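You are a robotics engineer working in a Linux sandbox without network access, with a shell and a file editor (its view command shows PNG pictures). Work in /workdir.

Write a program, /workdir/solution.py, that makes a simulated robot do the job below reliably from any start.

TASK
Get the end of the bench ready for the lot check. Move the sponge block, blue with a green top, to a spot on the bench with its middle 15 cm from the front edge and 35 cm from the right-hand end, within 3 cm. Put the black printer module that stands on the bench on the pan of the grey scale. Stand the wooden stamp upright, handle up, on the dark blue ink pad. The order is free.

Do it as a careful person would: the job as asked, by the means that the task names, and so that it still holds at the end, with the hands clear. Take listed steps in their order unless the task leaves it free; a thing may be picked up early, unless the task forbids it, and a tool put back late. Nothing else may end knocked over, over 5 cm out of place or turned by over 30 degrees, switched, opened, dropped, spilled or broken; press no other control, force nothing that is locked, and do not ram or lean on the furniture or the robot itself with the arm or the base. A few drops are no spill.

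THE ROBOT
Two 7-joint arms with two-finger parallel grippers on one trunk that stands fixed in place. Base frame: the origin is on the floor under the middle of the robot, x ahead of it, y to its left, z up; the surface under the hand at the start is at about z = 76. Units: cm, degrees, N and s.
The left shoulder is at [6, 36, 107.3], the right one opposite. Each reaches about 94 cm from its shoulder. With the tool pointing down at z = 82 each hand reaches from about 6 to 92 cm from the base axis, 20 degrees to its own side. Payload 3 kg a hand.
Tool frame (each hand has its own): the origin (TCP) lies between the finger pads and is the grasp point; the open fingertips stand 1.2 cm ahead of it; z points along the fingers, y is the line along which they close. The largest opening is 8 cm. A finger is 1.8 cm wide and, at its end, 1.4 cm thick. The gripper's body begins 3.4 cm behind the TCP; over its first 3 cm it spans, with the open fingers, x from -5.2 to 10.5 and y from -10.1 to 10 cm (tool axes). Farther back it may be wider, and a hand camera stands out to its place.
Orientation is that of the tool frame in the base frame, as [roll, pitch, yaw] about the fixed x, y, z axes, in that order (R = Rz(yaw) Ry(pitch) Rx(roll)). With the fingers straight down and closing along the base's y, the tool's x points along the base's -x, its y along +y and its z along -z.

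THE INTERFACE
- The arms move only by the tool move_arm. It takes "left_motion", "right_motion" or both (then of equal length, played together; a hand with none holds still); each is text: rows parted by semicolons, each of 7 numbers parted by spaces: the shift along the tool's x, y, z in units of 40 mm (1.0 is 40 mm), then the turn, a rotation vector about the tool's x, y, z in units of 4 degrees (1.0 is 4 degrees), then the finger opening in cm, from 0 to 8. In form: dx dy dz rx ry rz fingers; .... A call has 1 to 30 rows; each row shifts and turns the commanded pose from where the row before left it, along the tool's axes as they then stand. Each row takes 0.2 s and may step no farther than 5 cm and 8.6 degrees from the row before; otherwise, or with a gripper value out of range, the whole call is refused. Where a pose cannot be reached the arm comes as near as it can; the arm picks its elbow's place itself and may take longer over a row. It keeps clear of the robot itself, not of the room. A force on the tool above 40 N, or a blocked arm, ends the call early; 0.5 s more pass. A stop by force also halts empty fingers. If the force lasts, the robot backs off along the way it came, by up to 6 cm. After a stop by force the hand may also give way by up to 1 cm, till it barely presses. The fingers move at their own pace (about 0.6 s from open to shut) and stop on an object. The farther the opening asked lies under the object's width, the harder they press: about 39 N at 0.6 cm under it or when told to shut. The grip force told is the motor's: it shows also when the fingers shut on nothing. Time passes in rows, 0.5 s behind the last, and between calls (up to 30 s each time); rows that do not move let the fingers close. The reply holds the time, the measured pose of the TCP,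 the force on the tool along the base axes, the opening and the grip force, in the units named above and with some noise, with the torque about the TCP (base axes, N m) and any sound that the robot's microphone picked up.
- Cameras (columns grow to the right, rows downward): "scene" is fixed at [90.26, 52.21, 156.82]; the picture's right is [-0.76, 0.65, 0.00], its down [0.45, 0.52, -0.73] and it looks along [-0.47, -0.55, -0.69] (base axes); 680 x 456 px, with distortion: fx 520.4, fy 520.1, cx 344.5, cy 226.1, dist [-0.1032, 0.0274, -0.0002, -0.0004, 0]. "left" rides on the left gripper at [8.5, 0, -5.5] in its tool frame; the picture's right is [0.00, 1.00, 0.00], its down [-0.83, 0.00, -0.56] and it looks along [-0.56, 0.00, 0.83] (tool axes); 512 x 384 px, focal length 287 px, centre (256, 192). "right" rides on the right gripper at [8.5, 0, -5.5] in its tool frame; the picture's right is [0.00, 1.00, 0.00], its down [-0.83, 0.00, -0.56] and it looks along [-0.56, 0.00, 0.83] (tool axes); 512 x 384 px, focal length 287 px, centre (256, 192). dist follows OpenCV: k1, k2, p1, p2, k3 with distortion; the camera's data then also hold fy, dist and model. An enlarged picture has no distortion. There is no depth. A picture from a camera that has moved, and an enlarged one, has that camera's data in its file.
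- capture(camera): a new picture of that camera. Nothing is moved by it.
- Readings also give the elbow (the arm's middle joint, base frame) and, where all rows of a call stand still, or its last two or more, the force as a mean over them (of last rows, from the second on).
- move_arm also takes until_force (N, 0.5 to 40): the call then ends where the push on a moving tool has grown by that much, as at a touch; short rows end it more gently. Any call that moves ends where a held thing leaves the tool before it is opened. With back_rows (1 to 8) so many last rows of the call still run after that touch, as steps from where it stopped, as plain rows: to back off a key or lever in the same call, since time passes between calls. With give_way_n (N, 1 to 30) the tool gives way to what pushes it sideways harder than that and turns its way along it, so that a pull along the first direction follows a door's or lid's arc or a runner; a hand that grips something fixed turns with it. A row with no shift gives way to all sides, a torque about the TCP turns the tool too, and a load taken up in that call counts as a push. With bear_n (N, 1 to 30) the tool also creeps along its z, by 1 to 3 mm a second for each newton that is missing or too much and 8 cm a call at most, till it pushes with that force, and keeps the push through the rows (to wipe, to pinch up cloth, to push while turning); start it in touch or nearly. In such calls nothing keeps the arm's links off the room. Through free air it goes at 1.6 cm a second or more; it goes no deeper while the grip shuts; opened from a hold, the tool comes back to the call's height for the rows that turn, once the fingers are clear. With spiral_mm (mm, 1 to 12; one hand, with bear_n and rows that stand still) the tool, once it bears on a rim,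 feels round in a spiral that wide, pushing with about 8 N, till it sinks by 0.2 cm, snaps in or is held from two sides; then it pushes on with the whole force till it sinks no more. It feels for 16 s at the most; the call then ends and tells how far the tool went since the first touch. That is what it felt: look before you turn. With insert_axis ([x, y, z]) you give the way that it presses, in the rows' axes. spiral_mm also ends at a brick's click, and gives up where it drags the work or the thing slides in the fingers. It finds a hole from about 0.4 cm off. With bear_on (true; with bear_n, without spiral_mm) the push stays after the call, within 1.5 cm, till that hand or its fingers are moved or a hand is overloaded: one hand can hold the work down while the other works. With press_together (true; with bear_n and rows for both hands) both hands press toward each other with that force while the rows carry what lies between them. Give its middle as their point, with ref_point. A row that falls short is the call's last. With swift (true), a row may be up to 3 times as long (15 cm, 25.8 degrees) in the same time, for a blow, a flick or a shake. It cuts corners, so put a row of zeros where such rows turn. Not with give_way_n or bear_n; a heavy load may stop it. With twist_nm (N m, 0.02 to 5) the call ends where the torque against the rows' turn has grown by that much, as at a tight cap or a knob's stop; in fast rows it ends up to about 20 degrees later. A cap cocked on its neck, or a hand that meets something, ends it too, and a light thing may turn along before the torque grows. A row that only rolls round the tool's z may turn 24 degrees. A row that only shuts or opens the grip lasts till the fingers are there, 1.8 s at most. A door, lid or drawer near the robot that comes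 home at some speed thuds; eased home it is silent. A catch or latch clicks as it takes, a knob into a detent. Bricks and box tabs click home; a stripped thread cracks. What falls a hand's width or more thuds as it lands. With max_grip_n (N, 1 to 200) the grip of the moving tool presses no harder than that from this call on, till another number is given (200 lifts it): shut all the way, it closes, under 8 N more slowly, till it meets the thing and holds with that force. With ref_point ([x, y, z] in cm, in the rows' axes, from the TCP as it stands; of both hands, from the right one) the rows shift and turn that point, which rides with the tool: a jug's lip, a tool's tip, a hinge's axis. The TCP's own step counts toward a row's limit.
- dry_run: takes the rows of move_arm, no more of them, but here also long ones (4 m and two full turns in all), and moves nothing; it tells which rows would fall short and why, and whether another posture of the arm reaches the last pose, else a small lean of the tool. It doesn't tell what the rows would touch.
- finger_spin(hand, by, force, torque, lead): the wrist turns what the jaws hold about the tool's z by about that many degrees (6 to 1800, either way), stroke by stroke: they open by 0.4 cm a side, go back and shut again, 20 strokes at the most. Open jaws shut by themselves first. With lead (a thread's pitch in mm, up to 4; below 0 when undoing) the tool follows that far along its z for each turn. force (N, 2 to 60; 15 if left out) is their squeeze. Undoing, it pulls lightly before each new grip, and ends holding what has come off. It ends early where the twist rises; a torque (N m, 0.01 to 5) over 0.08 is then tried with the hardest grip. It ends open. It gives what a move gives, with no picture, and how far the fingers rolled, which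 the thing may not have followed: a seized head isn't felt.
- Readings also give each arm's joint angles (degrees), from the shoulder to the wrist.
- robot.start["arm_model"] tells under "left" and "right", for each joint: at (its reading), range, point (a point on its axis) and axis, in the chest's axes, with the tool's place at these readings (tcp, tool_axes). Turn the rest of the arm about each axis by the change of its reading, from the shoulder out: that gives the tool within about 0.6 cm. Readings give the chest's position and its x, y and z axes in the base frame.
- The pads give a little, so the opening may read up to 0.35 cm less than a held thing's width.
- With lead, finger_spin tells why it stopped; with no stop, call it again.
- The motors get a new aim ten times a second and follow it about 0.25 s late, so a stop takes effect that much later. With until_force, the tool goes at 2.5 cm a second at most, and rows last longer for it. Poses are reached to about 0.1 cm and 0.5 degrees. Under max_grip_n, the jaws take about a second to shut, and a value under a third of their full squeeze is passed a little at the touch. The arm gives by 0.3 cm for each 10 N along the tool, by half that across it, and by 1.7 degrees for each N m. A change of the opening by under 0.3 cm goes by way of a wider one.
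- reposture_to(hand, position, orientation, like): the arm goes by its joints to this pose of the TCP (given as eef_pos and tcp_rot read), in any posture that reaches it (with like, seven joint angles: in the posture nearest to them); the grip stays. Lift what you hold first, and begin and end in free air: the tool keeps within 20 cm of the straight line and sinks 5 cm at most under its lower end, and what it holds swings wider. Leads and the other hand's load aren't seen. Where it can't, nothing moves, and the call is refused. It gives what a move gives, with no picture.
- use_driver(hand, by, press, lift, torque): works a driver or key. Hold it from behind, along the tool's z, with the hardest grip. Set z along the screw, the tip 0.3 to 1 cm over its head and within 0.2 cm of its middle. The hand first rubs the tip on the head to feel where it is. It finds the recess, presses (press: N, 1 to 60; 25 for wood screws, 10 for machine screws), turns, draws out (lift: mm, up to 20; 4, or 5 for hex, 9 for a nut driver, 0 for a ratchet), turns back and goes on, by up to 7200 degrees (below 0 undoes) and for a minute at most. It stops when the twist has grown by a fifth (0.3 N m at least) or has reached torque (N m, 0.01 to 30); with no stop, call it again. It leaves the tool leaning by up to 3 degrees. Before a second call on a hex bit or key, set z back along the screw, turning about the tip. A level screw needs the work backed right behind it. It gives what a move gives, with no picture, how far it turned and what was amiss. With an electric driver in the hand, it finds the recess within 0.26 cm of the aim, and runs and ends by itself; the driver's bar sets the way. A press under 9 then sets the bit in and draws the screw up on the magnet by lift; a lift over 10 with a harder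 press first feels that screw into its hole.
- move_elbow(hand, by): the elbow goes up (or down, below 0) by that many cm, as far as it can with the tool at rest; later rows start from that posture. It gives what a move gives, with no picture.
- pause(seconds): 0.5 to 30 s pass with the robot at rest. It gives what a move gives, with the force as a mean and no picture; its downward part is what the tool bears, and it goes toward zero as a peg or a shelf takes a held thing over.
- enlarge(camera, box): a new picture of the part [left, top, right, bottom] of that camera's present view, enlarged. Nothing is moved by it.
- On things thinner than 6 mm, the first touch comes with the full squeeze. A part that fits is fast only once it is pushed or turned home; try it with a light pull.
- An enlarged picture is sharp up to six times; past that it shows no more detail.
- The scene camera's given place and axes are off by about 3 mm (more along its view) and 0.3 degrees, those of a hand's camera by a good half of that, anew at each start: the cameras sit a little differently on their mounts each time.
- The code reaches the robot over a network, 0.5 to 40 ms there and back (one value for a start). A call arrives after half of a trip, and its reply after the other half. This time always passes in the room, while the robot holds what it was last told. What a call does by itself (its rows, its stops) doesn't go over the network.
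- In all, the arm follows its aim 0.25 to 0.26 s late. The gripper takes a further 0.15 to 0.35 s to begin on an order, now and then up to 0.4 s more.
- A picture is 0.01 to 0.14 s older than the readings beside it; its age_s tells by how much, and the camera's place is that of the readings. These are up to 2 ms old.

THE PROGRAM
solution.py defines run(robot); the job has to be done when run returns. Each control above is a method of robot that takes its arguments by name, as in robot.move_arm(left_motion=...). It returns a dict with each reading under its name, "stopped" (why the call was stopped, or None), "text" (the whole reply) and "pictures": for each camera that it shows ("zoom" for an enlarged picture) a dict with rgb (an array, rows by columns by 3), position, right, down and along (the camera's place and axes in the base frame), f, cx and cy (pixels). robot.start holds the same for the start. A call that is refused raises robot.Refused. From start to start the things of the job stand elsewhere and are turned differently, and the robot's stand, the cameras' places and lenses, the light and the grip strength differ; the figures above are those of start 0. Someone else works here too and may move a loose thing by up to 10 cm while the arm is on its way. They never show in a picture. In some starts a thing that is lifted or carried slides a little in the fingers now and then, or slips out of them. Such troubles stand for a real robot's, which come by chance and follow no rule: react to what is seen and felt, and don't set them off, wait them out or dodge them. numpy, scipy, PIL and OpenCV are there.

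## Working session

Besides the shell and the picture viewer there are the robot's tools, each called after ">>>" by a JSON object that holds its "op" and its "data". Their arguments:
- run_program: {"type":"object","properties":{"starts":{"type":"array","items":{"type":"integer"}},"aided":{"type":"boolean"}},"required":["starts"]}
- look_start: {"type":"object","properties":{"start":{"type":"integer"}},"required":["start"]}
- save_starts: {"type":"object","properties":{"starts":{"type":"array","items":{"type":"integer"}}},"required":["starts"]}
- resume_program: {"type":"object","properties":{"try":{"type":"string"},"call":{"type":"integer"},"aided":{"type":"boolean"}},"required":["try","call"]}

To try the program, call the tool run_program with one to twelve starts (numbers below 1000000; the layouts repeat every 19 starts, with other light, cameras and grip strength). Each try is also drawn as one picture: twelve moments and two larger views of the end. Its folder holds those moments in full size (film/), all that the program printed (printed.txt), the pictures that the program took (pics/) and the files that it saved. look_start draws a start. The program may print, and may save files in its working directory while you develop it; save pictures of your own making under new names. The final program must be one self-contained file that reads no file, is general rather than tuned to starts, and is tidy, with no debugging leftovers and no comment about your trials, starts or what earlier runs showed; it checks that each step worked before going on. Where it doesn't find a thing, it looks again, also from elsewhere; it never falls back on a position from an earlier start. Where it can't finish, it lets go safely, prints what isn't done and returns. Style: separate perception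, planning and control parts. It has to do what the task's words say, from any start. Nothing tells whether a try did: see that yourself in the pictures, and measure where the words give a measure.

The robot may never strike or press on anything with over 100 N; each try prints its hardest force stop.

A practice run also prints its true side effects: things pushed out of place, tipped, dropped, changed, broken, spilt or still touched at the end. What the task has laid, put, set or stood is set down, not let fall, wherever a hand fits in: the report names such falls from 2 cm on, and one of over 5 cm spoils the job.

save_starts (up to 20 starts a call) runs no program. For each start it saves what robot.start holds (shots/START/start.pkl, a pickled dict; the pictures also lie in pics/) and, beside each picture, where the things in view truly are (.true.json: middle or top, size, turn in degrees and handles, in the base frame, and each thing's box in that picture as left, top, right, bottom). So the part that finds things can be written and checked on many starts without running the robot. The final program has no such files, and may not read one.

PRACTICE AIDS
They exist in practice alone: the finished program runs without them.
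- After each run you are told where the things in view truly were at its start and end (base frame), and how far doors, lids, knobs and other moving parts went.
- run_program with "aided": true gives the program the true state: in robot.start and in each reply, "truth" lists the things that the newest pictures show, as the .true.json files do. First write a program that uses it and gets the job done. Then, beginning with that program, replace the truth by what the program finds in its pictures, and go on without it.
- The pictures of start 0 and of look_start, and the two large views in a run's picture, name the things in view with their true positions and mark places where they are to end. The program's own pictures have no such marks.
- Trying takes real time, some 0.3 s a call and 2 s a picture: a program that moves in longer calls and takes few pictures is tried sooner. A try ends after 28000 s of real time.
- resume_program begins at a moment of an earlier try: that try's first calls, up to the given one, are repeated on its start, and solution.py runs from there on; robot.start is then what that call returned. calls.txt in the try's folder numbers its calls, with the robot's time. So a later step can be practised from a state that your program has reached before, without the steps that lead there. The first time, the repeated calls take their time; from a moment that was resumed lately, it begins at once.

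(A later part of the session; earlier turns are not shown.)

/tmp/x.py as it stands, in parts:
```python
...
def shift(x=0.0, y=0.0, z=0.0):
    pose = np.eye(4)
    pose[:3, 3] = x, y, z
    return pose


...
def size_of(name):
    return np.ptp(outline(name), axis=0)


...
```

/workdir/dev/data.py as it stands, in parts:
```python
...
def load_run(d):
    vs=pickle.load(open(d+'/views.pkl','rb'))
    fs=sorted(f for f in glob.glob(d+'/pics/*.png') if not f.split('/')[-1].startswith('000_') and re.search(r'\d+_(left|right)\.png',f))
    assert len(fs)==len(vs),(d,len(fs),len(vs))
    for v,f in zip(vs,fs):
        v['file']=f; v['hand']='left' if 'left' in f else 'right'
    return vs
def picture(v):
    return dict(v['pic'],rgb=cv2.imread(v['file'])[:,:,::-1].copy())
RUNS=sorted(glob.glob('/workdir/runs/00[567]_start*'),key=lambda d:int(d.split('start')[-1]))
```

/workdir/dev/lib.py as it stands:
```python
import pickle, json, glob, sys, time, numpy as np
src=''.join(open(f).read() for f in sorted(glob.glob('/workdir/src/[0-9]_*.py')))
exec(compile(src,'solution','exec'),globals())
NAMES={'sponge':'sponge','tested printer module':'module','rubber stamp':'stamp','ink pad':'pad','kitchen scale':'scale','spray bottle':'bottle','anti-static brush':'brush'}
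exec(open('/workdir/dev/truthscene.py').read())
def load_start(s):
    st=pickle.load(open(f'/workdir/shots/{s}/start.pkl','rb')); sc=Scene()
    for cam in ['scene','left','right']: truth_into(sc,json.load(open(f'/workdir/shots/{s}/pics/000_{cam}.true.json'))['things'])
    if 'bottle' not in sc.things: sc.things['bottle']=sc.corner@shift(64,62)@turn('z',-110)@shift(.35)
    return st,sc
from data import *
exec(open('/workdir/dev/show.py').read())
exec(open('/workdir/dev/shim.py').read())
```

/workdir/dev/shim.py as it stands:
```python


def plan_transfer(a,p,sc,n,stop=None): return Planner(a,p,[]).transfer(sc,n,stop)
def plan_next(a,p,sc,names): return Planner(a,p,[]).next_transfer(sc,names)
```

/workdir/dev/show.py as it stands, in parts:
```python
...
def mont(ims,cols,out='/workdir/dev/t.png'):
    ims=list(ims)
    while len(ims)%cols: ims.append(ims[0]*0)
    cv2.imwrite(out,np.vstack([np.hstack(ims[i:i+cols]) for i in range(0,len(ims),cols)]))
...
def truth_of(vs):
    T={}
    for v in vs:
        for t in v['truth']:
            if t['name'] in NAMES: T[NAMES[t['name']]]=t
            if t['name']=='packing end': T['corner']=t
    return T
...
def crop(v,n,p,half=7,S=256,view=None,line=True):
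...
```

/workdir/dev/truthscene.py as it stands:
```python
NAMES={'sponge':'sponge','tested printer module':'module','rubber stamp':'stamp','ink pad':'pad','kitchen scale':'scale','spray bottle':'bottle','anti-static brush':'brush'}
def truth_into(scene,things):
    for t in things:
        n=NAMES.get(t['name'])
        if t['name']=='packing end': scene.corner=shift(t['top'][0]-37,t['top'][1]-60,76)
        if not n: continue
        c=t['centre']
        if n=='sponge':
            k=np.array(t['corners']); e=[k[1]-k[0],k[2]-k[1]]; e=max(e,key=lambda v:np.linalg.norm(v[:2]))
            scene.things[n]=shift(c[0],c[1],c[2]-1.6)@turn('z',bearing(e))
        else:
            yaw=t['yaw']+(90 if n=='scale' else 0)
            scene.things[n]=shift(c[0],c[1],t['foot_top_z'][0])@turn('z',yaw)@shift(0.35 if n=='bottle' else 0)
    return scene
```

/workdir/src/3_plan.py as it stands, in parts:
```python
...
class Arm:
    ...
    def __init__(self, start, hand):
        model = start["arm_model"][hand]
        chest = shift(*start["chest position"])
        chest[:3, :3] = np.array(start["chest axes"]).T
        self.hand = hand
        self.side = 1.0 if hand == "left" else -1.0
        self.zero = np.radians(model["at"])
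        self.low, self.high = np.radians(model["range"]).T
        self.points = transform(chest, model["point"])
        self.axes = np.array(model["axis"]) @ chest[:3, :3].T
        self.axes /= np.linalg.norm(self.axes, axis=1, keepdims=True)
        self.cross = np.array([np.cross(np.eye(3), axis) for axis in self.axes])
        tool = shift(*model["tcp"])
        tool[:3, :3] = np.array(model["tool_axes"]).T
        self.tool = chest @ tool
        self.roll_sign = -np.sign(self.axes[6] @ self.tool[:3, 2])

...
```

>>> {"op": "run_program", "data": {"starts": [38,39,40,41,42,43,44,45,46,47], "aided": true}}

```text
start 38: the program ran to its end; ended at 439 s after 164 calls; force stops 0; side effects: stamp tipped; stamp was dropped, not set down; picture: runs/030_start38/film.png
truly, at the start (base frame, cm): sponge middle [45.2, 27.2, 77.6]; packing end top [55.0, 10.0, 76.0], turned -90.0 degrees; tested printer module middle [34.4, 6.0, 77.6], turned -152.0 degrees; kitchen scale pan top [58.8, -35.0, 77.8], turned -90.0 degrees; rubber stamp middle [75.4, -18.1, 79.9], turned -121.0 degrees; ink pad middle [81.9, -9.1, 76.6], turned 175.0 degrees; spray bottle trigger middle [83.3, 15.4, 98.5], turned to -0.0 degrees (shut 0.0, open 20.0); kitchen scale middle [57.0, -35.0, 76.9], turned -90.0 degrees; spray bottle middle [82.0, 12.0, 89.5], turned -110.0 degrees; kitchen scale tare button middle [48.4, -40.5, 77.9], slid to -0.0 (shut 0.0, open 0.2); lot card middle [63.0, -2.0, 76.0], turned -86.0 degrees; anti-static brush middle [67.9, 32.3, 77.0], turned -10.0 degrees
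truly, at the end (base frame, cm): sponge middle [32.8, -15.4, 77.6]; packing end top [55.0, 10.0, 76.0], turned -90.0 degrees; tested printer module middle [58.6, -36.2, 79.6], turned 179.0 degrees; kitchen scale pan top [58.8, -35.0, 77.8], turned -90.0 degrees; rubber stamp middle [80.7, -21.4, 77.6], turned 170.0 degrees; ink pad middle [81.9, -9.1, 76.6], turned 175.0 degrees; kitchen scale tare button middle [48.4, -40.5, 77.9], slid to -0.0 (shut 0.0, open 0.2); reject bin middle [53.5, 51.0, 78.7], turned -90.0 degrees
truly, parts that move: spray bottle trigger turns from 0 (shut) to 20 (open) degrees: -0 at the start, -0 to -0 on the way, -0 at the end; kitchen scale tare button slides from 0 (shut) to 2 (open) mm: -0 at the start, -0 to -0 on the way, -0 at the end; emergency stop button slides from 0 (shut) to 7 (open) mm: 0 at the start, 0 to 0 on the way, 0 at the end
  [20 t=52] stopped in row 9 (right hand): the held thing left the tool; the commanded pose is now the
The module needs another look: it slipped out of the fingers
  mod r tilt0  -> module:0.3/25-25 [35.0, 5.0, 77.8]
  [40 t=101] stopped in row 8 (right hand): the held thing left the tool; the commanded pose is now the
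The module needs another look: it slipped out of the fingers
  mod r tilt0  -> module:0.2/25-25 [35.5, 5.4, 77.8]
The module needs another look: SABOTAGE at [ 59. -27.]
  mod r tilt30  -> module:0.5/0-13 [57.1, -23.8, 77.9]
  mod r tilt0  -> module:0.3/0-25 [58.6, -36.2, 79.6]
  spo l tilt0  -> sponge:0.2/0-0 [32.8, -15.4, 77.6]
The stamp needs another look: SABOTAGE at [ 78. -15.]
  sta r tilt8  -> stamp:0.3/90-89 [80.7, -21.4, 77.6]
Not done: the stamp does not stand on the ink pad

start 39: the program ran to its end; ended at 630 s after 260 calls; force stops 0; side effects: none; picture: runs/030_start39/film.png
truly, at the start (base frame, cm): sponge middle [78.1, 29.0, 77.6]; packing end top [65.0, 15.0, 76.0], turned -90.0 degrees; tested printer module middle [44.1, 3.3, 77.6], turned -39.0 degrees; kitchen scale pan top [68.8, -30.0, 77.8], turned -90.0 degrees; rubber stamp middle [85.3, -13.1, 79.9], turned -58.0 degrees; ink pad middle [63.5, -10.2, 76.6], turned 152.0 degrees; kitchen scale tare button middle [58.4, -35.5, 77.9], slid to -0.0 (shut 0.0, open 0.2); kitchen scale middle [67.0, -30.0, 76.9], turned -90.0 degrees; anti-static brush middle [77.8, 37.3, 77.0], turned -10.0 degrees; spray bottle trigger middle [93.3, 20.4, 98.5], turned to -0.0 degrees (shut 0.0, open 20.0); spray bottle middle [92.0, 17.0, 89.5], turned -110.0 degrees; lot card middle [73.0, 3.0, 76.0], turned -86.0 degrees; reject bin middle [63.5, 56.0, 78.7], turned -90.0 degrees; emergency stop button middle [83.5, 57.0, 83.8], slid to 0.0 (shut 0.0, open 0.7); lamp switch middle [83.3, 61.2, 82.4], turned to 11.0 degrees (shut -11.0, open 11.0)
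truly, at the end (base frame, cm): sponge middle [42.8, -9.9, 77.6]; packing end top [65.0, 15.0, 76.0], turned -90.0 degrees; tested printer module middle [69.0, -29.8, 79.4], turned -121.0 degrees; kitchen scale pan top [69.1, -30.0, 77.8], turned -91.0 degrees; rubber stamp middle [63.4, -10.3, 81.1], turned -28.0 degrees; ink pad middle [63.5, -10.2, 76.6], turned 152.0 degrees
truly, parts that move: kitchen scale tare button slides from 0 (shut) to 2 (open) mm: -0 at the start, -0 to -0 on the way, -0 at the end; spray bottle trigger turns from 0 (shut) to 20 (open) degrees: -0 at the start, -0 to -0 on the way, -0 at the end; emergency stop button slides from 0 (shut) to 7 (open) mm: 0 at the start, 0 to 0 on the way, 0 at the end; lamp switch turns from -11 (shut) to 11 (open) degrees: 11 at the start, 11 to 11 on the way, 11 at the end; belt speed dial turns from -70 (shut) to 70 (open) degrees: 0 at the start, 0 to 0 on the way, 0 at the end
  [21 t=61] stopped in row 13 (right hand): the held thing left the tool; the commanded pose is now th
The module needs another look: SABOTAGE at [ 46. -11.]
  mod r tilt0  -> module:0.4/25-25 [45.6, -5.6, 77.8]
The module needs another look: SABOTAGE at [ 53. -28.]
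  mod r tilt15  -> module:0.2/25-25 [51.9, -29.2, 77.8]
  [65 t=167] stopped in row 9 (right hand): the held thing left the tool; the commanded pose is now the
The module needs another look: stopped in row 9 (right hand): the held thing left the tool; the commanded pose is now the measured one
  mod r tilt15  -> module:0.5/25-0 [48.8, -28.0, 77.6]
The module needs another look: it does not lie as it was seen
  mod r tilt15  -> module:0.3/0-0 [48.8, -28.0, 77.6]
  spo l tilt0  -> sponge:0.2/0-0 [42.8, -9.9, 77.6]
The stamp needs another look: SABOTAGE at [ 80. -12.]
  sta r tilt30  -> stamp:0.1/0-0 [79.4, -11.4, 79.9]
The stamp needs another look: it slides in the fingers
  sta r tilt22  -> stamp:0.1/0-0 [79.5, -11.6, 79.9]
The stamp needs another look: the left hand fell short of its aim
  sta l tilt30  -> stamp:0.1/0-0 [79.5, -11.6, 79.9]
  [178 t=446] stopped in row 9 (right hand): the held thing left the tool; the commanded pose is now the
The stamp needs another look: it slipped out of the fingers
  sta r tilt15  -> stamp:0.1/0-0 [79.5, -11.7, 79.9]
  mod r tilt15  -> module:0.4/0-0 [69.0, -29.8, 79.4]
  [223 t=548] stopped in row 9 (left hand): the held thing left the tool; the commanded pose is now the 
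The stamp needs another look: it slipped out of the fingers
  sta l tilt30  -> stamp:0.2/0-0 [79.4, -11.8, 79.9]
  sta r tilt15  -> stamp:0.1/0-0 [63.4, -10.3, 81.1]
The bench is ready for the lot check.

start 40: the program ran to its end; ended at 269 s after 108 calls; force stops 0; side effects: none; picture: runs/030_start40/film.png
truly, at the start (base frame, cm): sponge middle [55.0, 19.0, 77.6]; packing end top [65.0, 20.0, 76.0], turned -90.0 degrees; tested printer module middle [42.2, 27.0, 77.6], turned -6.0 degrees; kitchen scale pan top [68.8, -25.0, 77.8], turned -90.0 degrees; rubber stamp middle [84.0, 1.1, 79.9], turned 110.0 degrees; ink pad middle [54.9, -3.1, 76.6], turned -88.0 degrees; kitchen scale middle [67.0, -25.0, 76.9], turned -90.0 degrees; kitchen scale tare button middle [58.4, -30.5, 77.9], slid to -0.0 (shut 0.0, open 0.2); lot card middle [73.0, 8.0, 76.0], turned -86.0 degrees; anti-static brush middle [77.9, 42.3, 77.0], turned -10.0 degrees; spray bottle trigger middle [93.3, 25.4, 98.5], turned to -0.0 degrees (shut 0.0, open 20.0); spray bottle middle [92.0, 22.0, 89.5], turned -110.0 degrees; reject bin middle [63.5, 61.0, 78.7], turned -90.0 degrees
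truly, at the end (base frame, cm): sponge middle [43.3, -5.3, 77.6]; packing end top [65.0, 20.0, 76.0], turned -90.0 degrees; tested printer module middle [68.9, -25.0, 79.4], turned -59.0 degrees; kitchen scale pan top [68.8, -25.0, 77.8], turned -90.0 degrees; rubber stamp middle [55.1, -3.3, 81.1], turned 87.0 degrees; ink pad middle [54.9, -3.1, 76.6], turned -88.0 degrees
truly, parts that move: kitchen scale tare button slides from 0 (shut) to 2 (open) mm: -0 at the start, -0 to -0 on the way, -0 at the end; spray bottle trigger turns from 0 (shut) to 20 (open) degrees: -0 at the start, -0 to -0 on the way, -0 at the end
The module needs another look: SABOTAGE at [43.  6.]
  mod r tilt0  -> module:0.1/25-25 [43.1, 7.1, 77.8]
  mod r tilt15  -> module:0.1/0-0 [68.9, -25.0, 79.4]
  spo l tilt0  -> sponge:0.2/0-0 [43.3, -5.3, 77.6]
  sta l tilt22  -> stamp:0.3/0-0 [55.1, -3.3, 81.1]
The bench is ready for the lot check.

start 41: the program ran to its end; ended at 252 s after 102 calls; force stops 0; side effects: none; picture: runs/030_start41/film.png
truly, at the start (base frame, cm): sponge middle [60.1, 22.3, 77.6]; packing end top [65.0, 20.0, 76.0], turned -90.0 degrees; tested printer module middle [60.1, 8.8, 77.6], turned -110.0 degrees; kitchen scale pan top [68.8, -25.0, 77.8], turned -90.0 degrees; rubber stamp middle [90.8, 4.0, 79.9], turned 22.0 degrees; ink pad middle [73.5, -3.3, 76.6], turned -169.0 degrees; kitchen scale tare button middle [58.4, -30.5, 77.9], slid to -0.0 (shut 0.0, open 0.2); lot card middle [73.0, 8.0, 76.0], turned -86.0 degrees; spray bottle trigger middle [93.3, 25.4, 98.5], turned to -0.0 degrees (shut 0.0, open 20.0); kitchen scale middle [67.0, -25.0, 76.9], turned -90.0 degrees; spray bottle middle [92.0, 22.0,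 89.5], turned -110.0 degrees; anti-static brush middle [77.8, 42.3, 77.0], turned -10.0 degrees
truly, at the end (base frame, cm): sponge middle [44.0, -3.9, 77.6]; packing end top [65.0, 20.0, 76.0], turned -90.0 degrees; tested printer module middle [64.1, -15.4, 78.8], turned -138.0 degrees; kitchen scale pan top [68.8, -25.0, 77.8], turned -90.0 degrees; rubber stamp middle [73.3, -3.5, 81.1], turned 29.0 degrees; ink pad middle [73.5, -3.3, 76.6], turned -169.0 degrees
truly, parts that move: kitchen scale tare button slides from 0 (shut) to 2 (open) mm: -0 at the start, -0 to -0 on the way, -0 at the end; spray bottle trigger turns from 0 (shut) to 20 (open) degrees: -0 at the start, -0 to -0 on the way, -0 at the end
The module needs another look: SABOTAGE at [ 64. -17.]
  mod r tilt0  -> module:0.3/0-20 [64.1, -15.4, 78.8]
The sponge needs another look: SABOTAGE at [44. -4.]
  spo l tilt0  -> sponge:0.1/0-0 [44.0, -3.9, 77.6]
  sta l tilt52  -> stamp:0.1/0-0 [73.3, -3.5, 81.1]
Not done: the printer module does not stand on the pan of the scale

start 42: the program ran to its end; ended at 605 s after 251 calls; force stops 0; side effects: none; picture: runs/030_start42/film.png
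truly, at the start (base frame, cm): sponge middle [60.5, 20.3, 77.6]; packing end top [55.0, 10.0, 76.0], turned -90.0 degrees; tested printer module middle [42.9, 21.1, 77.6], turned 136.0 degrees; kitchen scale pan top [58.8, -35.0, 77.8], turned -90.0 degrees; rubber stamp middle [79.6, 1.1, 79.9], turned -20.0 degrees; ink pad middle [67.7, -20.0, 76.6], turned 175.0 degrees; kitchen scale middle [57.0, -35.0, 76.9], turned -90.0 degrees; spray bottle middle [82.0, 12.0, 89.5], turned -110.0 degrees; kitchen scale tare button middle [48.4, -40.5, 77.9], slid to -0.0 (shut 0.0, open 0.2); anti-static brush middle [67.8, 32.3, 77.0], turned -10.0 degrees; lot card middle [63.0, -2.0, 76.0], turned -86.0 degrees; reject bin middle [53.5, 51.0, 78.7], turned -90.0 degrees; emergency stop button middle [73.5, 52.0, 83.8], slid to 0.0 (shut 0.0, open 0.7)
truly, at the end (base frame, cm): sponge middle [32.6, -15.4, 77.6]; packing end top [55.0, 10.0, 76.0], turned -90.0 degrees; tested printer module middle [56.5, -25.3, 78.8], turned 106.0 degrees; kitchen scale pan top [58.8, -35.0, 77.8], turned -90.0 degrees; rubber stamp middle [67.8, -20.5, 81.1], turned -11.0 degrees; ink pad middle [67.7, -20.0, 76.6], turned 175.0 degrees; kitchen scale tare button middle [48.4, -40.5, 77.9], slid to -0.0 (shut 0.0, open 0.2); reject bin middle [53.5, 51.0, 78.7], turned -90.0 degrees
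truly, parts that move: kitchen scale tare button slides from 0 (shut) to 2 (open) mm: -0 at the start, -0 to -0 on the way, -0 at the end; emergency stop button slides from 0 (shut) to 7 (open) mm: 0 at the start, 0 to 0 on the way, 0 at the end; spray bottle trigger turns from 0 (shut) to 20 (open) degrees: -0 at the start, -0 to -0 on the way, -0 at the end; belt speed dial turns from -70 (shut) to 70 (open) degrees: 0 at the start, 0 to 0 on the way, 0 at the end
The module needs another look: SABOTAGE at [ 57. -28.]
  mod r tilt0  -> module:0.5/0-26 [56.2, -25.5, 78.9]
The module needs another look: there is no clear path for the right hand
  mod r tilt30  -> module:0.4/0-26 [56.2, -25.5, 78.9]
The module needs another look: there is no clear path for the right hand
  mod r tilt15  -> module:1.0/25-26 [56.2, -25.5, 78.9]
The module needs another look: the fingers did not close on it
  mod r tilt0  -> module:0.7/25-27 [56.2, -25.6, 79.0]
  spo l tilt0  -> sponge:0.1/0-0 [32.6, -15.4, 77.6]
The stamp needs another look: SABOTAGE at [76. -5.]
  sta r tilt23  -> stamp:0.4/0-0 [77.1, -7.8, 79.9]
  [130] REPOSTURE
  sta r tilt0  -> stamp:0.3/0-0 [67.8, -20.5, 81.1]
The module needs another look: the right hand fell short of its aim
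  mod r tilt0  -> module:0.4/25-27 [56.2, -25.6, 79.0]
The module needs another look: it does not lie as it was seen
  mod r tilt15  -> module:0.7/25-24 [56.6, -25.6, 78.9]
The module needs another look: the fingers did not close on it
  mod r tilt0  -> module:0.9/25-23 [56.5, -25.5, 78.9]
The module needs another look: the fingers did not close on it
  mod r tilt15  -> module:0.4/27-22 [56.5, -25.3, 78.8]
Not done: the printer module does not stand on the pan of the scale

start 43: the program ran to its end; ended at 370 s after 151 calls; force stops 0; side effects: none; picture: runs/030_start43/film.png
truly, at the start (base frame, cm): sponge middle [57.7, 8.5, 77.6]; packing end top [65.0, 20.0, 76.0], turned -90.0 degrees; tested printer module middle [37.6, 5.9, 77.6], turned 20.0 degrees; kitchen scale pan top [68.8, -25.0, 77.8], turned -90.0 degrees; rubber stamp middle [86.1, 2.1, 79.9], turned -109.0 degrees; ink pad middle [68.0, -7.3, 76.6], turned -19.0 degrees; kitchen scale tare button middle [58.4, -30.5, 77.9], slid to -0.0 (shut 0.0, open 0.2); kitchen scale middle [67.0, -25.0, 76.9], turned -90.0 degrees; lot card middle [73.0, 8.0, 76.0], turned -86.0 degrees
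truly, at the end (base frame, cm): sponge middle [42.9, -5.0, 77.6]; packing end top [65.0, 20.0, 76.0], turned -90.0 degrees; tested printer module middle [68.7, -25.1, 79.4], turned -30.0 degrees; kitchen scale pan top [68.8, -25.0, 77.8], turned -90.0 degrees; rubber stamp middle [67.9, -7.8, 81.1], turned -2.0 degrees; ink pad middle [68.0, -7.3, 76.6], turned -19.0 degrees
truly, parts that move: kitchen scale tare button slides from 0 (shut) to 2 (open) mm: -0 at the start, -0 to -0 on the way, -0 at the end; spray bottle trigger turns from 0 (shut) to 20 (open) degrees: -0 at the start, -0 to -0 on the way, -0 at the end
The module needs another look: SABOTAGE at [ 65. -21.]
  mod r tilt0  -> module:0.2/0-0 [64.7, -20.8, 79.4]
  mod r tilt0  -> module:0.2/0-0 [68.7, -25.1, 79.4]
The sponge needs another look: SABOTAGE at [45. -3.]
  spo l tilt0  -> sponge:0.3/0-0 [45.5, -2.7, 77.6]
  spo r tilt0  -> sponge:0.2/0-0 [42.9, -5.0, 77.6]
The stamp needs another look: SABOTAGE at [71. -2.]
  sta l tilt23  -> stamp:0.3/90-89 [69.9, 5.1, 77.6]
  sta l tilt15  -> stamp:0.1/0-0 [67.9, -7.8, 81.1]
The bench is ready for the lot check.

start 44: the program ran to its end; ended at 378 s after 152 calls; force stops 0; side effects: none; picture: runs/030_start44/film.png
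truly, at the start (base frame, cm): sponge middle [71.6, 26.4, 77.6]; packing end top [70.0, 25.0, 76.0], turned -90.0 degrees; tested printer module middle [45.0, 18.6, 77.6], turned -162.0 degrees; kitchen scale pan top [73.8, -20.0, 77.8], turned -90.0 degrees; rubber stamp middle [87.3, -5.1, 79.9], turned -120.0 degrees; ink pad middle [61.7, -1.1, 76.6], turned -79.0 degrees; kitchen scale tare button middle [63.4, -25.5, 77.9], slid to -0.0 (shut 0.0, open 0.2); kitchen scale middle [72.0, -20.0, 76.9], turned -90.0 degrees; lot card middle [78.0, 13.0, 76.0], turned -86.0 degrees; anti-static brush middle [82.9, 47.3, 77.0], turned -10.0 degrees; spray bottle trigger middle [98.3, 30.4, 98.5], turned to -0.0 degrees (shut 0.0, open 20.0); spray bottle middle [97.0, 27.0, 89.5], turned -110.0 degrees
truly, at the end (base frame, cm): sponge middle [48.0, -0.4, 77.6]; packing end top [70.0, 25.0, 76.0], turned -90.0 degrees; tested printer module middle [73.9, -20.1, 79.4], turned -179.0 degrees; kitchen scale pan top [73.8, -20.0, 77.8], turned -90.0 degrees; rubber stamp middle [61.9, -1.4, 81.1], turned 116.0 degrees; ink pad middle [61.7, -1.1, 76.6], turned -79.0 degrees
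truly, parts that move: kitchen scale tare button slides from 0 (shut) to 2 (open) mm: -0 at the start, -0 to -0 on the way, -0 at the end; spray bottle trigger turns from 0 (shut) to 20 (open) degrees: -0 at the start, -0 to -0 on the way, -0 at the end; emergency stop button slides from 0 (shut) to 7 (open) mm: 0 at the start, 0 to 0 on the way, 0 at the end
The module needs another look: SABOTAGE at [72. -8.]
  mod r tilt0  -> module:0.3/0-0 [73.1, -8.5, 77.6]
  mod r tilt0  -> module:0.1/0-0 [73.9, -20.1, 79.4]
The sponge needs another look: SABOTAGE at [51.  8.]
  spo l tilt0  -> sponge:0.3/0-0 [51.3, 8.4, 77.6]
  spo r tilt0  -> sponge:0.2/0-0 [48.0, -0.4, 77.6]
  [113 t=284] stopped in row 9 (right hand): the held thing left the tool; the commanded pose is now the
The stamp needs another look: SABOTAGE at [75. -3.]
  sta r tilt22  -> stamp:0.4/90-89 [78.2, -2.8, 77.6]
  sta l tilt15  -> stamp:0.4/0-0 [61.9, -1.4, 81.1]
The bench is ready for the lot check.

start 45: the program ran to its end; ended at 312 s after 125 calls; force stops 0; side effects: stamp tipped; picture: runs/030_start45/film.png
truly, at the start (base frame, cm): sponge middle [64.2, 32.1, 77.6]; packing end top [55.0, 20.0, 76.0], turned -90.0 degrees; tested printer module middle [36.2, 24.8, 77.6], turned -80.0 degrees; kitchen scale pan top [58.8, -25.0, 77.8], turned -90.0 degrees; rubber stamp middle [84.0, -8.2, 79.9], turned 91.0 degrees; ink pad middle [74.5, -1.7, 76.6], turned -177.0 degrees; spray bottle trigger middle [83.3, 25.4, 98.5], turned to -0.0 degrees (shut 0.0, open 20.0); kitchen scale tare button middle [48.4, -30.5, 77.9], slid to -0.0 (shut 0.0, open 0.2); kitchen scale middle [57.0, -25.0, 76.9], turned -90.0 degrees; spray bottle middle [82.0, 22.0, 89.5], turned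 -110.0 degrees; anti-static brush middle [67.8, 42.3, 77.0], turned -10.0 degrees; lot card middle [63.0, 8.0, 76.0], turned -86.0 degrees; emergency stop button middle [73.5, 62.0, 83.8], slid to 0.0 (shut 0.0, open 0.7); reject bin middle [53.5, 61.0, 78.7], turned -90.0 degrees
truly, at the end (base frame, cm): sponge middle [32.4, -4.9, 77.6]; packing end top [55.0, 20.0, 76.0], turned -90.0 degrees; tested printer module middle [58.5, -24.6, 79.4], turned -119.0 degrees; kitchen scale pan top [58.8, -25.0, 77.8], turned -90.0 degrees; rubber stamp middle [81.4, -6.1, 77.8], turned 115.0 degrees; ink pad middle [74.5, -1.7, 76.6], turned -177.0 degrees; reject bin middle [53.5, 61.0, 78.7], turned -90.0 degrees
truly, parts that move: spray bottle trigger turns from 0 (shut) to 20 (open) degrees: -0 at the start, -0 to -0 on the way, -0 at the end; kitchen scale tare button slides from 0 (shut) to 2 (open) mm: -0 at the start, -0 to -0 on the way, -0 at the end; emergency stop button slides from 0 (shut) to 7 (open) mm: 0 at the start, 0 to 0 on the way, 0 at the end; lamp switch turns from -11 (shut) to 11 (open) degrees: 11 at the start, 11 to 11 on the way, 11 at the end; belt speed dial turns from -70 (shut) to 70 (open) degrees: 0 at the start, 0 to 0 on the way, 0 at the end; board belt switch turns from -11 (shut) to 11 (open) degrees: -11 at the start, -11 to -11 on the way, -11 at the end
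The module needs another look: SABOTAGE at [ 59. -14.]
  mod r tilt0  -> module:0.1/0-16 [58.8, -14.0, 78.5]
  mod r tilt15  -> module:0.4/0-0 [58.5, -24.6, 79.4]
  spo l tilt0  -> sponge:0.0/0-0 [32.4, -4.9, 77.6]
The stamp needs another look: SABOTAGE at [75. -5.]
  sta r tilt15  -> stamp:0.1/90-97 [81.4, -6.1, 77.8]
Not done: the stamp does not stand on the ink pad

start 46: the program ran to its end; ended at 266 s after 103 calls; force stops 0; side effects: none; picture: runs/030_start46/film.png
truly, at the start (base frame, cm): sponge middle [55.5, 33.8, 77.6]; packing end top [55.0, 20.0, 76.0], turned -90.0 degrees; tested printer module middle [58.7, 22.3, 77.6], turned -77.0 degrees; kitchen scale pan top [58.8, -25.0, 77.8], turned -90.0 degrees; rubber stamp middle [80.6, -1.6, 79.9], turned -134.0 degrees; ink pad middle [47.3, -7.3, 76.6], turned 126.0 degrees; kitchen scale middle [57.0, -25.0, 76.9], turned -90.0 degrees; lot card middle [63.0, 8.0, 76.0], turned -86.0 degrees; spray bottle middle [82.0, 22.0, 89.5], turned -110.0 degrees; kitchen scale tare button middle [48.4, -30.5, 77.9], slid to -0.0 (shut 0.0, open 0.2); anti-static brush middle [67.9, 42.3, 77.0], turned -10.0 degrees
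truly, at the end (base frame, cm): sponge middle [33.0, -5.2, 77.6]; packing end top [55.0, 20.0, 76.0], turned -90.0 degrees; tested printer module middle [61.4, -15.1, 78.8], turned -109.0 degrees; kitchen scale pan top [58.8, -25.0, 77.8], turned -90.0 degrees; rubber stamp middle [47.4, -7.3, 81.1], turned -50.0 degrees; ink pad middle [47.3, -7.3, 76.6], turned 126.0 degrees; reject bin middle [53.5, 61.0, 78.7], turned -90.0 degrees
truly, parts that move: kitchen scale tare button slides from 0 (shut) to 2 (open) mm: -0 at the start, -0 to -0 on the way, -0 at the end; spray bottle trigger turns from 0 (shut) to 20 (open) degrees: -0 at the start, -0 to -0 on the way, -0 at the end; emergency stop button slides from 0 (shut) to 7 (open) mm: 0 at the start, 0 to 0 on the way, 0 at the end; lamp switch turns from -11 (shut) to 11 (open) degrees: 11 at the start, 11 to 11 on the way, 11 at the end; belt speed dial turns from -70 (shut) to 70 (open) degrees: 0 at the start, 0 to 0 on the way, 0 at the end; board belt switch turns from -11 (shut) to 11 (open) degrees: -11 at the start, -11 to -11 on the way, -11 at the end
The module needs another look: SABOTAGE at [ 61. -16.]
  mod r tilt0  -> module:0.5/0-20 [61.4, -15.1, 78.8]
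  spo l tilt0  -> sponge:0.3/0-0 [33.0, -5.2, 77.6]
  sta r tilt8  -> stamp:0.1/0-0 [47.4, -7.3, 81.1]
Not done: the printer module does not stand on the pan of the scale

start 47: the program ran to its end; ended at 358 s after 142 calls; force stops 0; side effects: none; picture: runs/030_start47/film.png
truly, at the start (base frame, cm): sponge middle [60.0, 45.4, 77.6]; packing end top [60.0, 25.0, 76.0], turned -90.0 degrees; tested printer module middle [43.9, 25.8, 77.6], turned 11.0 degrees; kitchen scale pan top [63.8, -20.0, 77.8], turned -90.0 degrees; rubber stamp middle [71.0, 1.7, 79.9], turned -89.0 degrees; ink pad middle [48.9, 14.2, 76.6], turned 55.0 degrees; kitchen scale tare button middle [53.4, -25.5, 77.9], slid to -0.0 (shut 0.0, open 0.2); kitchen scale middle [62.0, -20.0, 76.9], turned -90.0 degrees; anti-static brush middle [72.9, 47.3, 77.0], turned -10.0 degrees; reject bin middle [58.5, 66.0, 78.7], turned -90.0 degrees; lot card middle [68.0, 13.0, 76.0], turned -86.0 degrees; spray bottle middle [87.0, 27.0, 89.5], turned -110.0 degrees
truly, at the end (base frame, cm): sponge middle [37.9, -0.1, 77.6]; packing end top [60.0, 25.0, 76.0], turned -90.0 degrees; tested printer module middle [63.8, -20.0, 79.4], turned -75.0 degrees; kitchen scale pan top [63.8, -20.0, 77.8], turned -90.0 degrees; rubber stamp middle [49.0, 14.4, 81.1], turned -131.0 degrees; ink pad middle [48.9, 14.2, 76.6], turned 55.0 degrees
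truly, parts that move: kitchen scale tare button slides from 0 (shut) to 2 (open) mm: -0 at the start, -0 to -0 on the way, -0 at the end; spray bottle trigger turns from 0 (shut) to 20 (open) degrees: -0 at the start, -0 to -0 on the way, -0 at the end; emergency stop button slides from 0 (shut) to 7 (open) mm: 0 at the start, 0 to 0 on the way, 0 at the end; belt speed dial turns from -70 (shut) to 70 (open) degrees: 0 at the start, 0 to 0 on the way, 0 at the end; board belt switch turns from -11 (shut) to 11 (open) degrees: -11 at the start, -11 to -11 on the way, -11 at the end; work belt switch turns from -11 (shut) to 11 (open) degrees: -11 at the start, -11 to -11 on the way, -11 at the end
  [22 t=66] stopped in row 27 (right hand): the held thing left the tool; the commanded pose is now th
The module needs another look: SABOTAGE at [53. -8.]
  mod r tilt0  -> module:0.3/0-25 [47.4, -1.5, 77.8]
The module needs another look: it does not lie as it was seen
  mod r tilt0  -> module:0.1/25-25 [47.4, -1.5, 77.8]
  mod r tilt15  -> module:0.2/0-0 [63.8, -20.0, 79.4]
  spo l tilt0  -> sponge:0.1/0-0 [37.9, -0.1, 77.6]
  [104 t=271] stopped in row 9 (left hand): the held thing left the tool; the commanded pose is now the 
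The stamp needs another look: SABOTAGE at [60.  8.]
  sta l tilt0  -> stamp:0.2/0-0 [66.8, 4.0, 79.9]
  sta l tilt0  -> stamp:0.2/0-0 [49.0, 14.4, 81.1]
The bench is ready for the lot check.
```

```bash
cd /workdir; cat dev/data.py; cat > dev/t12.py <<'E'
import sys; sys.path.insert(0,'/workdir/dev')
from lib import *
ims=[]
for d,n in (('030_start41','module'),('030_start42','module'),('030_start46','module'),('030_start38','module'),('030_start38','stamp'),('030_start45','stamp')):
    vs=load_run('/workdir/runs/'+d); c=[]
    for v in vs:
        T=truth_of([dict(v,truth=v['truth'] or [])]).get(n)
        if T: c.append((v,T))
    last=c[-1][1]; c=[(v,T) for v,T in c if np.linalg.norm(np.subtract(T['centre'],last['centre']))<.7 and v['width']>5.9]
    c.sort(key=lambda x:np.linalg.norm(np.subtract(picture(x[0])['position'],x[1]['centre'])))
    print(d,n,last)
    for v,T in (c[0],c[-1]):
        ims.append(crop(v,n,shift(*T['centre'])@shift(z=-size_of(n)[2]/2),half=9,S=256,line=False)[0])
mont(ims,6)
E
OMP_NUM_THREADS=1 python dev/t12.py
```

```text
import pickle,glob,re,cv2,numpy as np
def load_run(d):
    vs=pickle.load(open(d+'/views.pkl','rb'))
    fs=sorted(f for f in glob.glob(d+'/pics/*.png') if not f.split('/')[-1].startswith('000_') and re.search(r'\d+_(left|right)\.png',f))
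    assert len(fs)==len(vs),(d,len(fs),len(vs))
    for v,f in zip(vs,fs):
        v['file']=f; v['hand']='left' if 'left' in f else 'right'
    return vs
def picture(v):
    return dict(v['pic'],rgb=cv2.imread(v['file'])[:,:,::-1].copy())
RUNS=sorted(glob.glob('/workdir/runs/00[567]_start*'),key=lambda d:int(d.split('start')[-1]))
030_start41 module {'name': 'tested printer module', 'centre': [64.1, -15.4, 78.8], 'size': [7.1, 6.0, 3.2], 'yaw': -138.0, 'tilt': 20, 'foot_top_z': [75.8, 81.8]}
030_start42 module {'name': 'tested printer module', 'centre': [56.5, -25.3, 78.8], 'size': [7.1, 6.0, 3.2], 'yaw': 106.0, 'tilt': 22, 'foot_top_z': [75.7, 81.9]}
030_start46 module {'name': 'tested printer module', 'centre': [61.4, -15.1, 78.8], 'size': [7.1, 6.0, 3.2], 'yaw': -109.0, 'tilt': 20, 'foot_top_z': [75.7, 81.8]}
030_start38 module {'name': 'tested printer module', 'centre': [58.6, -36.2, 79.6], 'size': [7.1, 6.0, 3.2], 'yaw': 179.0, 'tilt': 25, 'foot_top_z': [76.9, 82.3]}
030_start38 stamp {'name': 'rubber stamp', 'centre': [80.7, -21.4, 77.6], 'size': [6.2, 3.2, 7.8], 'yaw': 170.0, 'tilt': 89, 'foot_top_z': [75.9, 79.2], 'handles': [[80.3, -23.6, 77.6]]}
030_start45 stamp {'name': 'rubber stamp', 'centre': [81.4, -6.1, 77.8], 'size': [6.2, 3.2, 7.8], 'yaw': 115.0, 'tilt': 97, 'foot_top_z': [75.1, 80.5], 'handles': [[83.3, -5.2, 77.5]]}
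```

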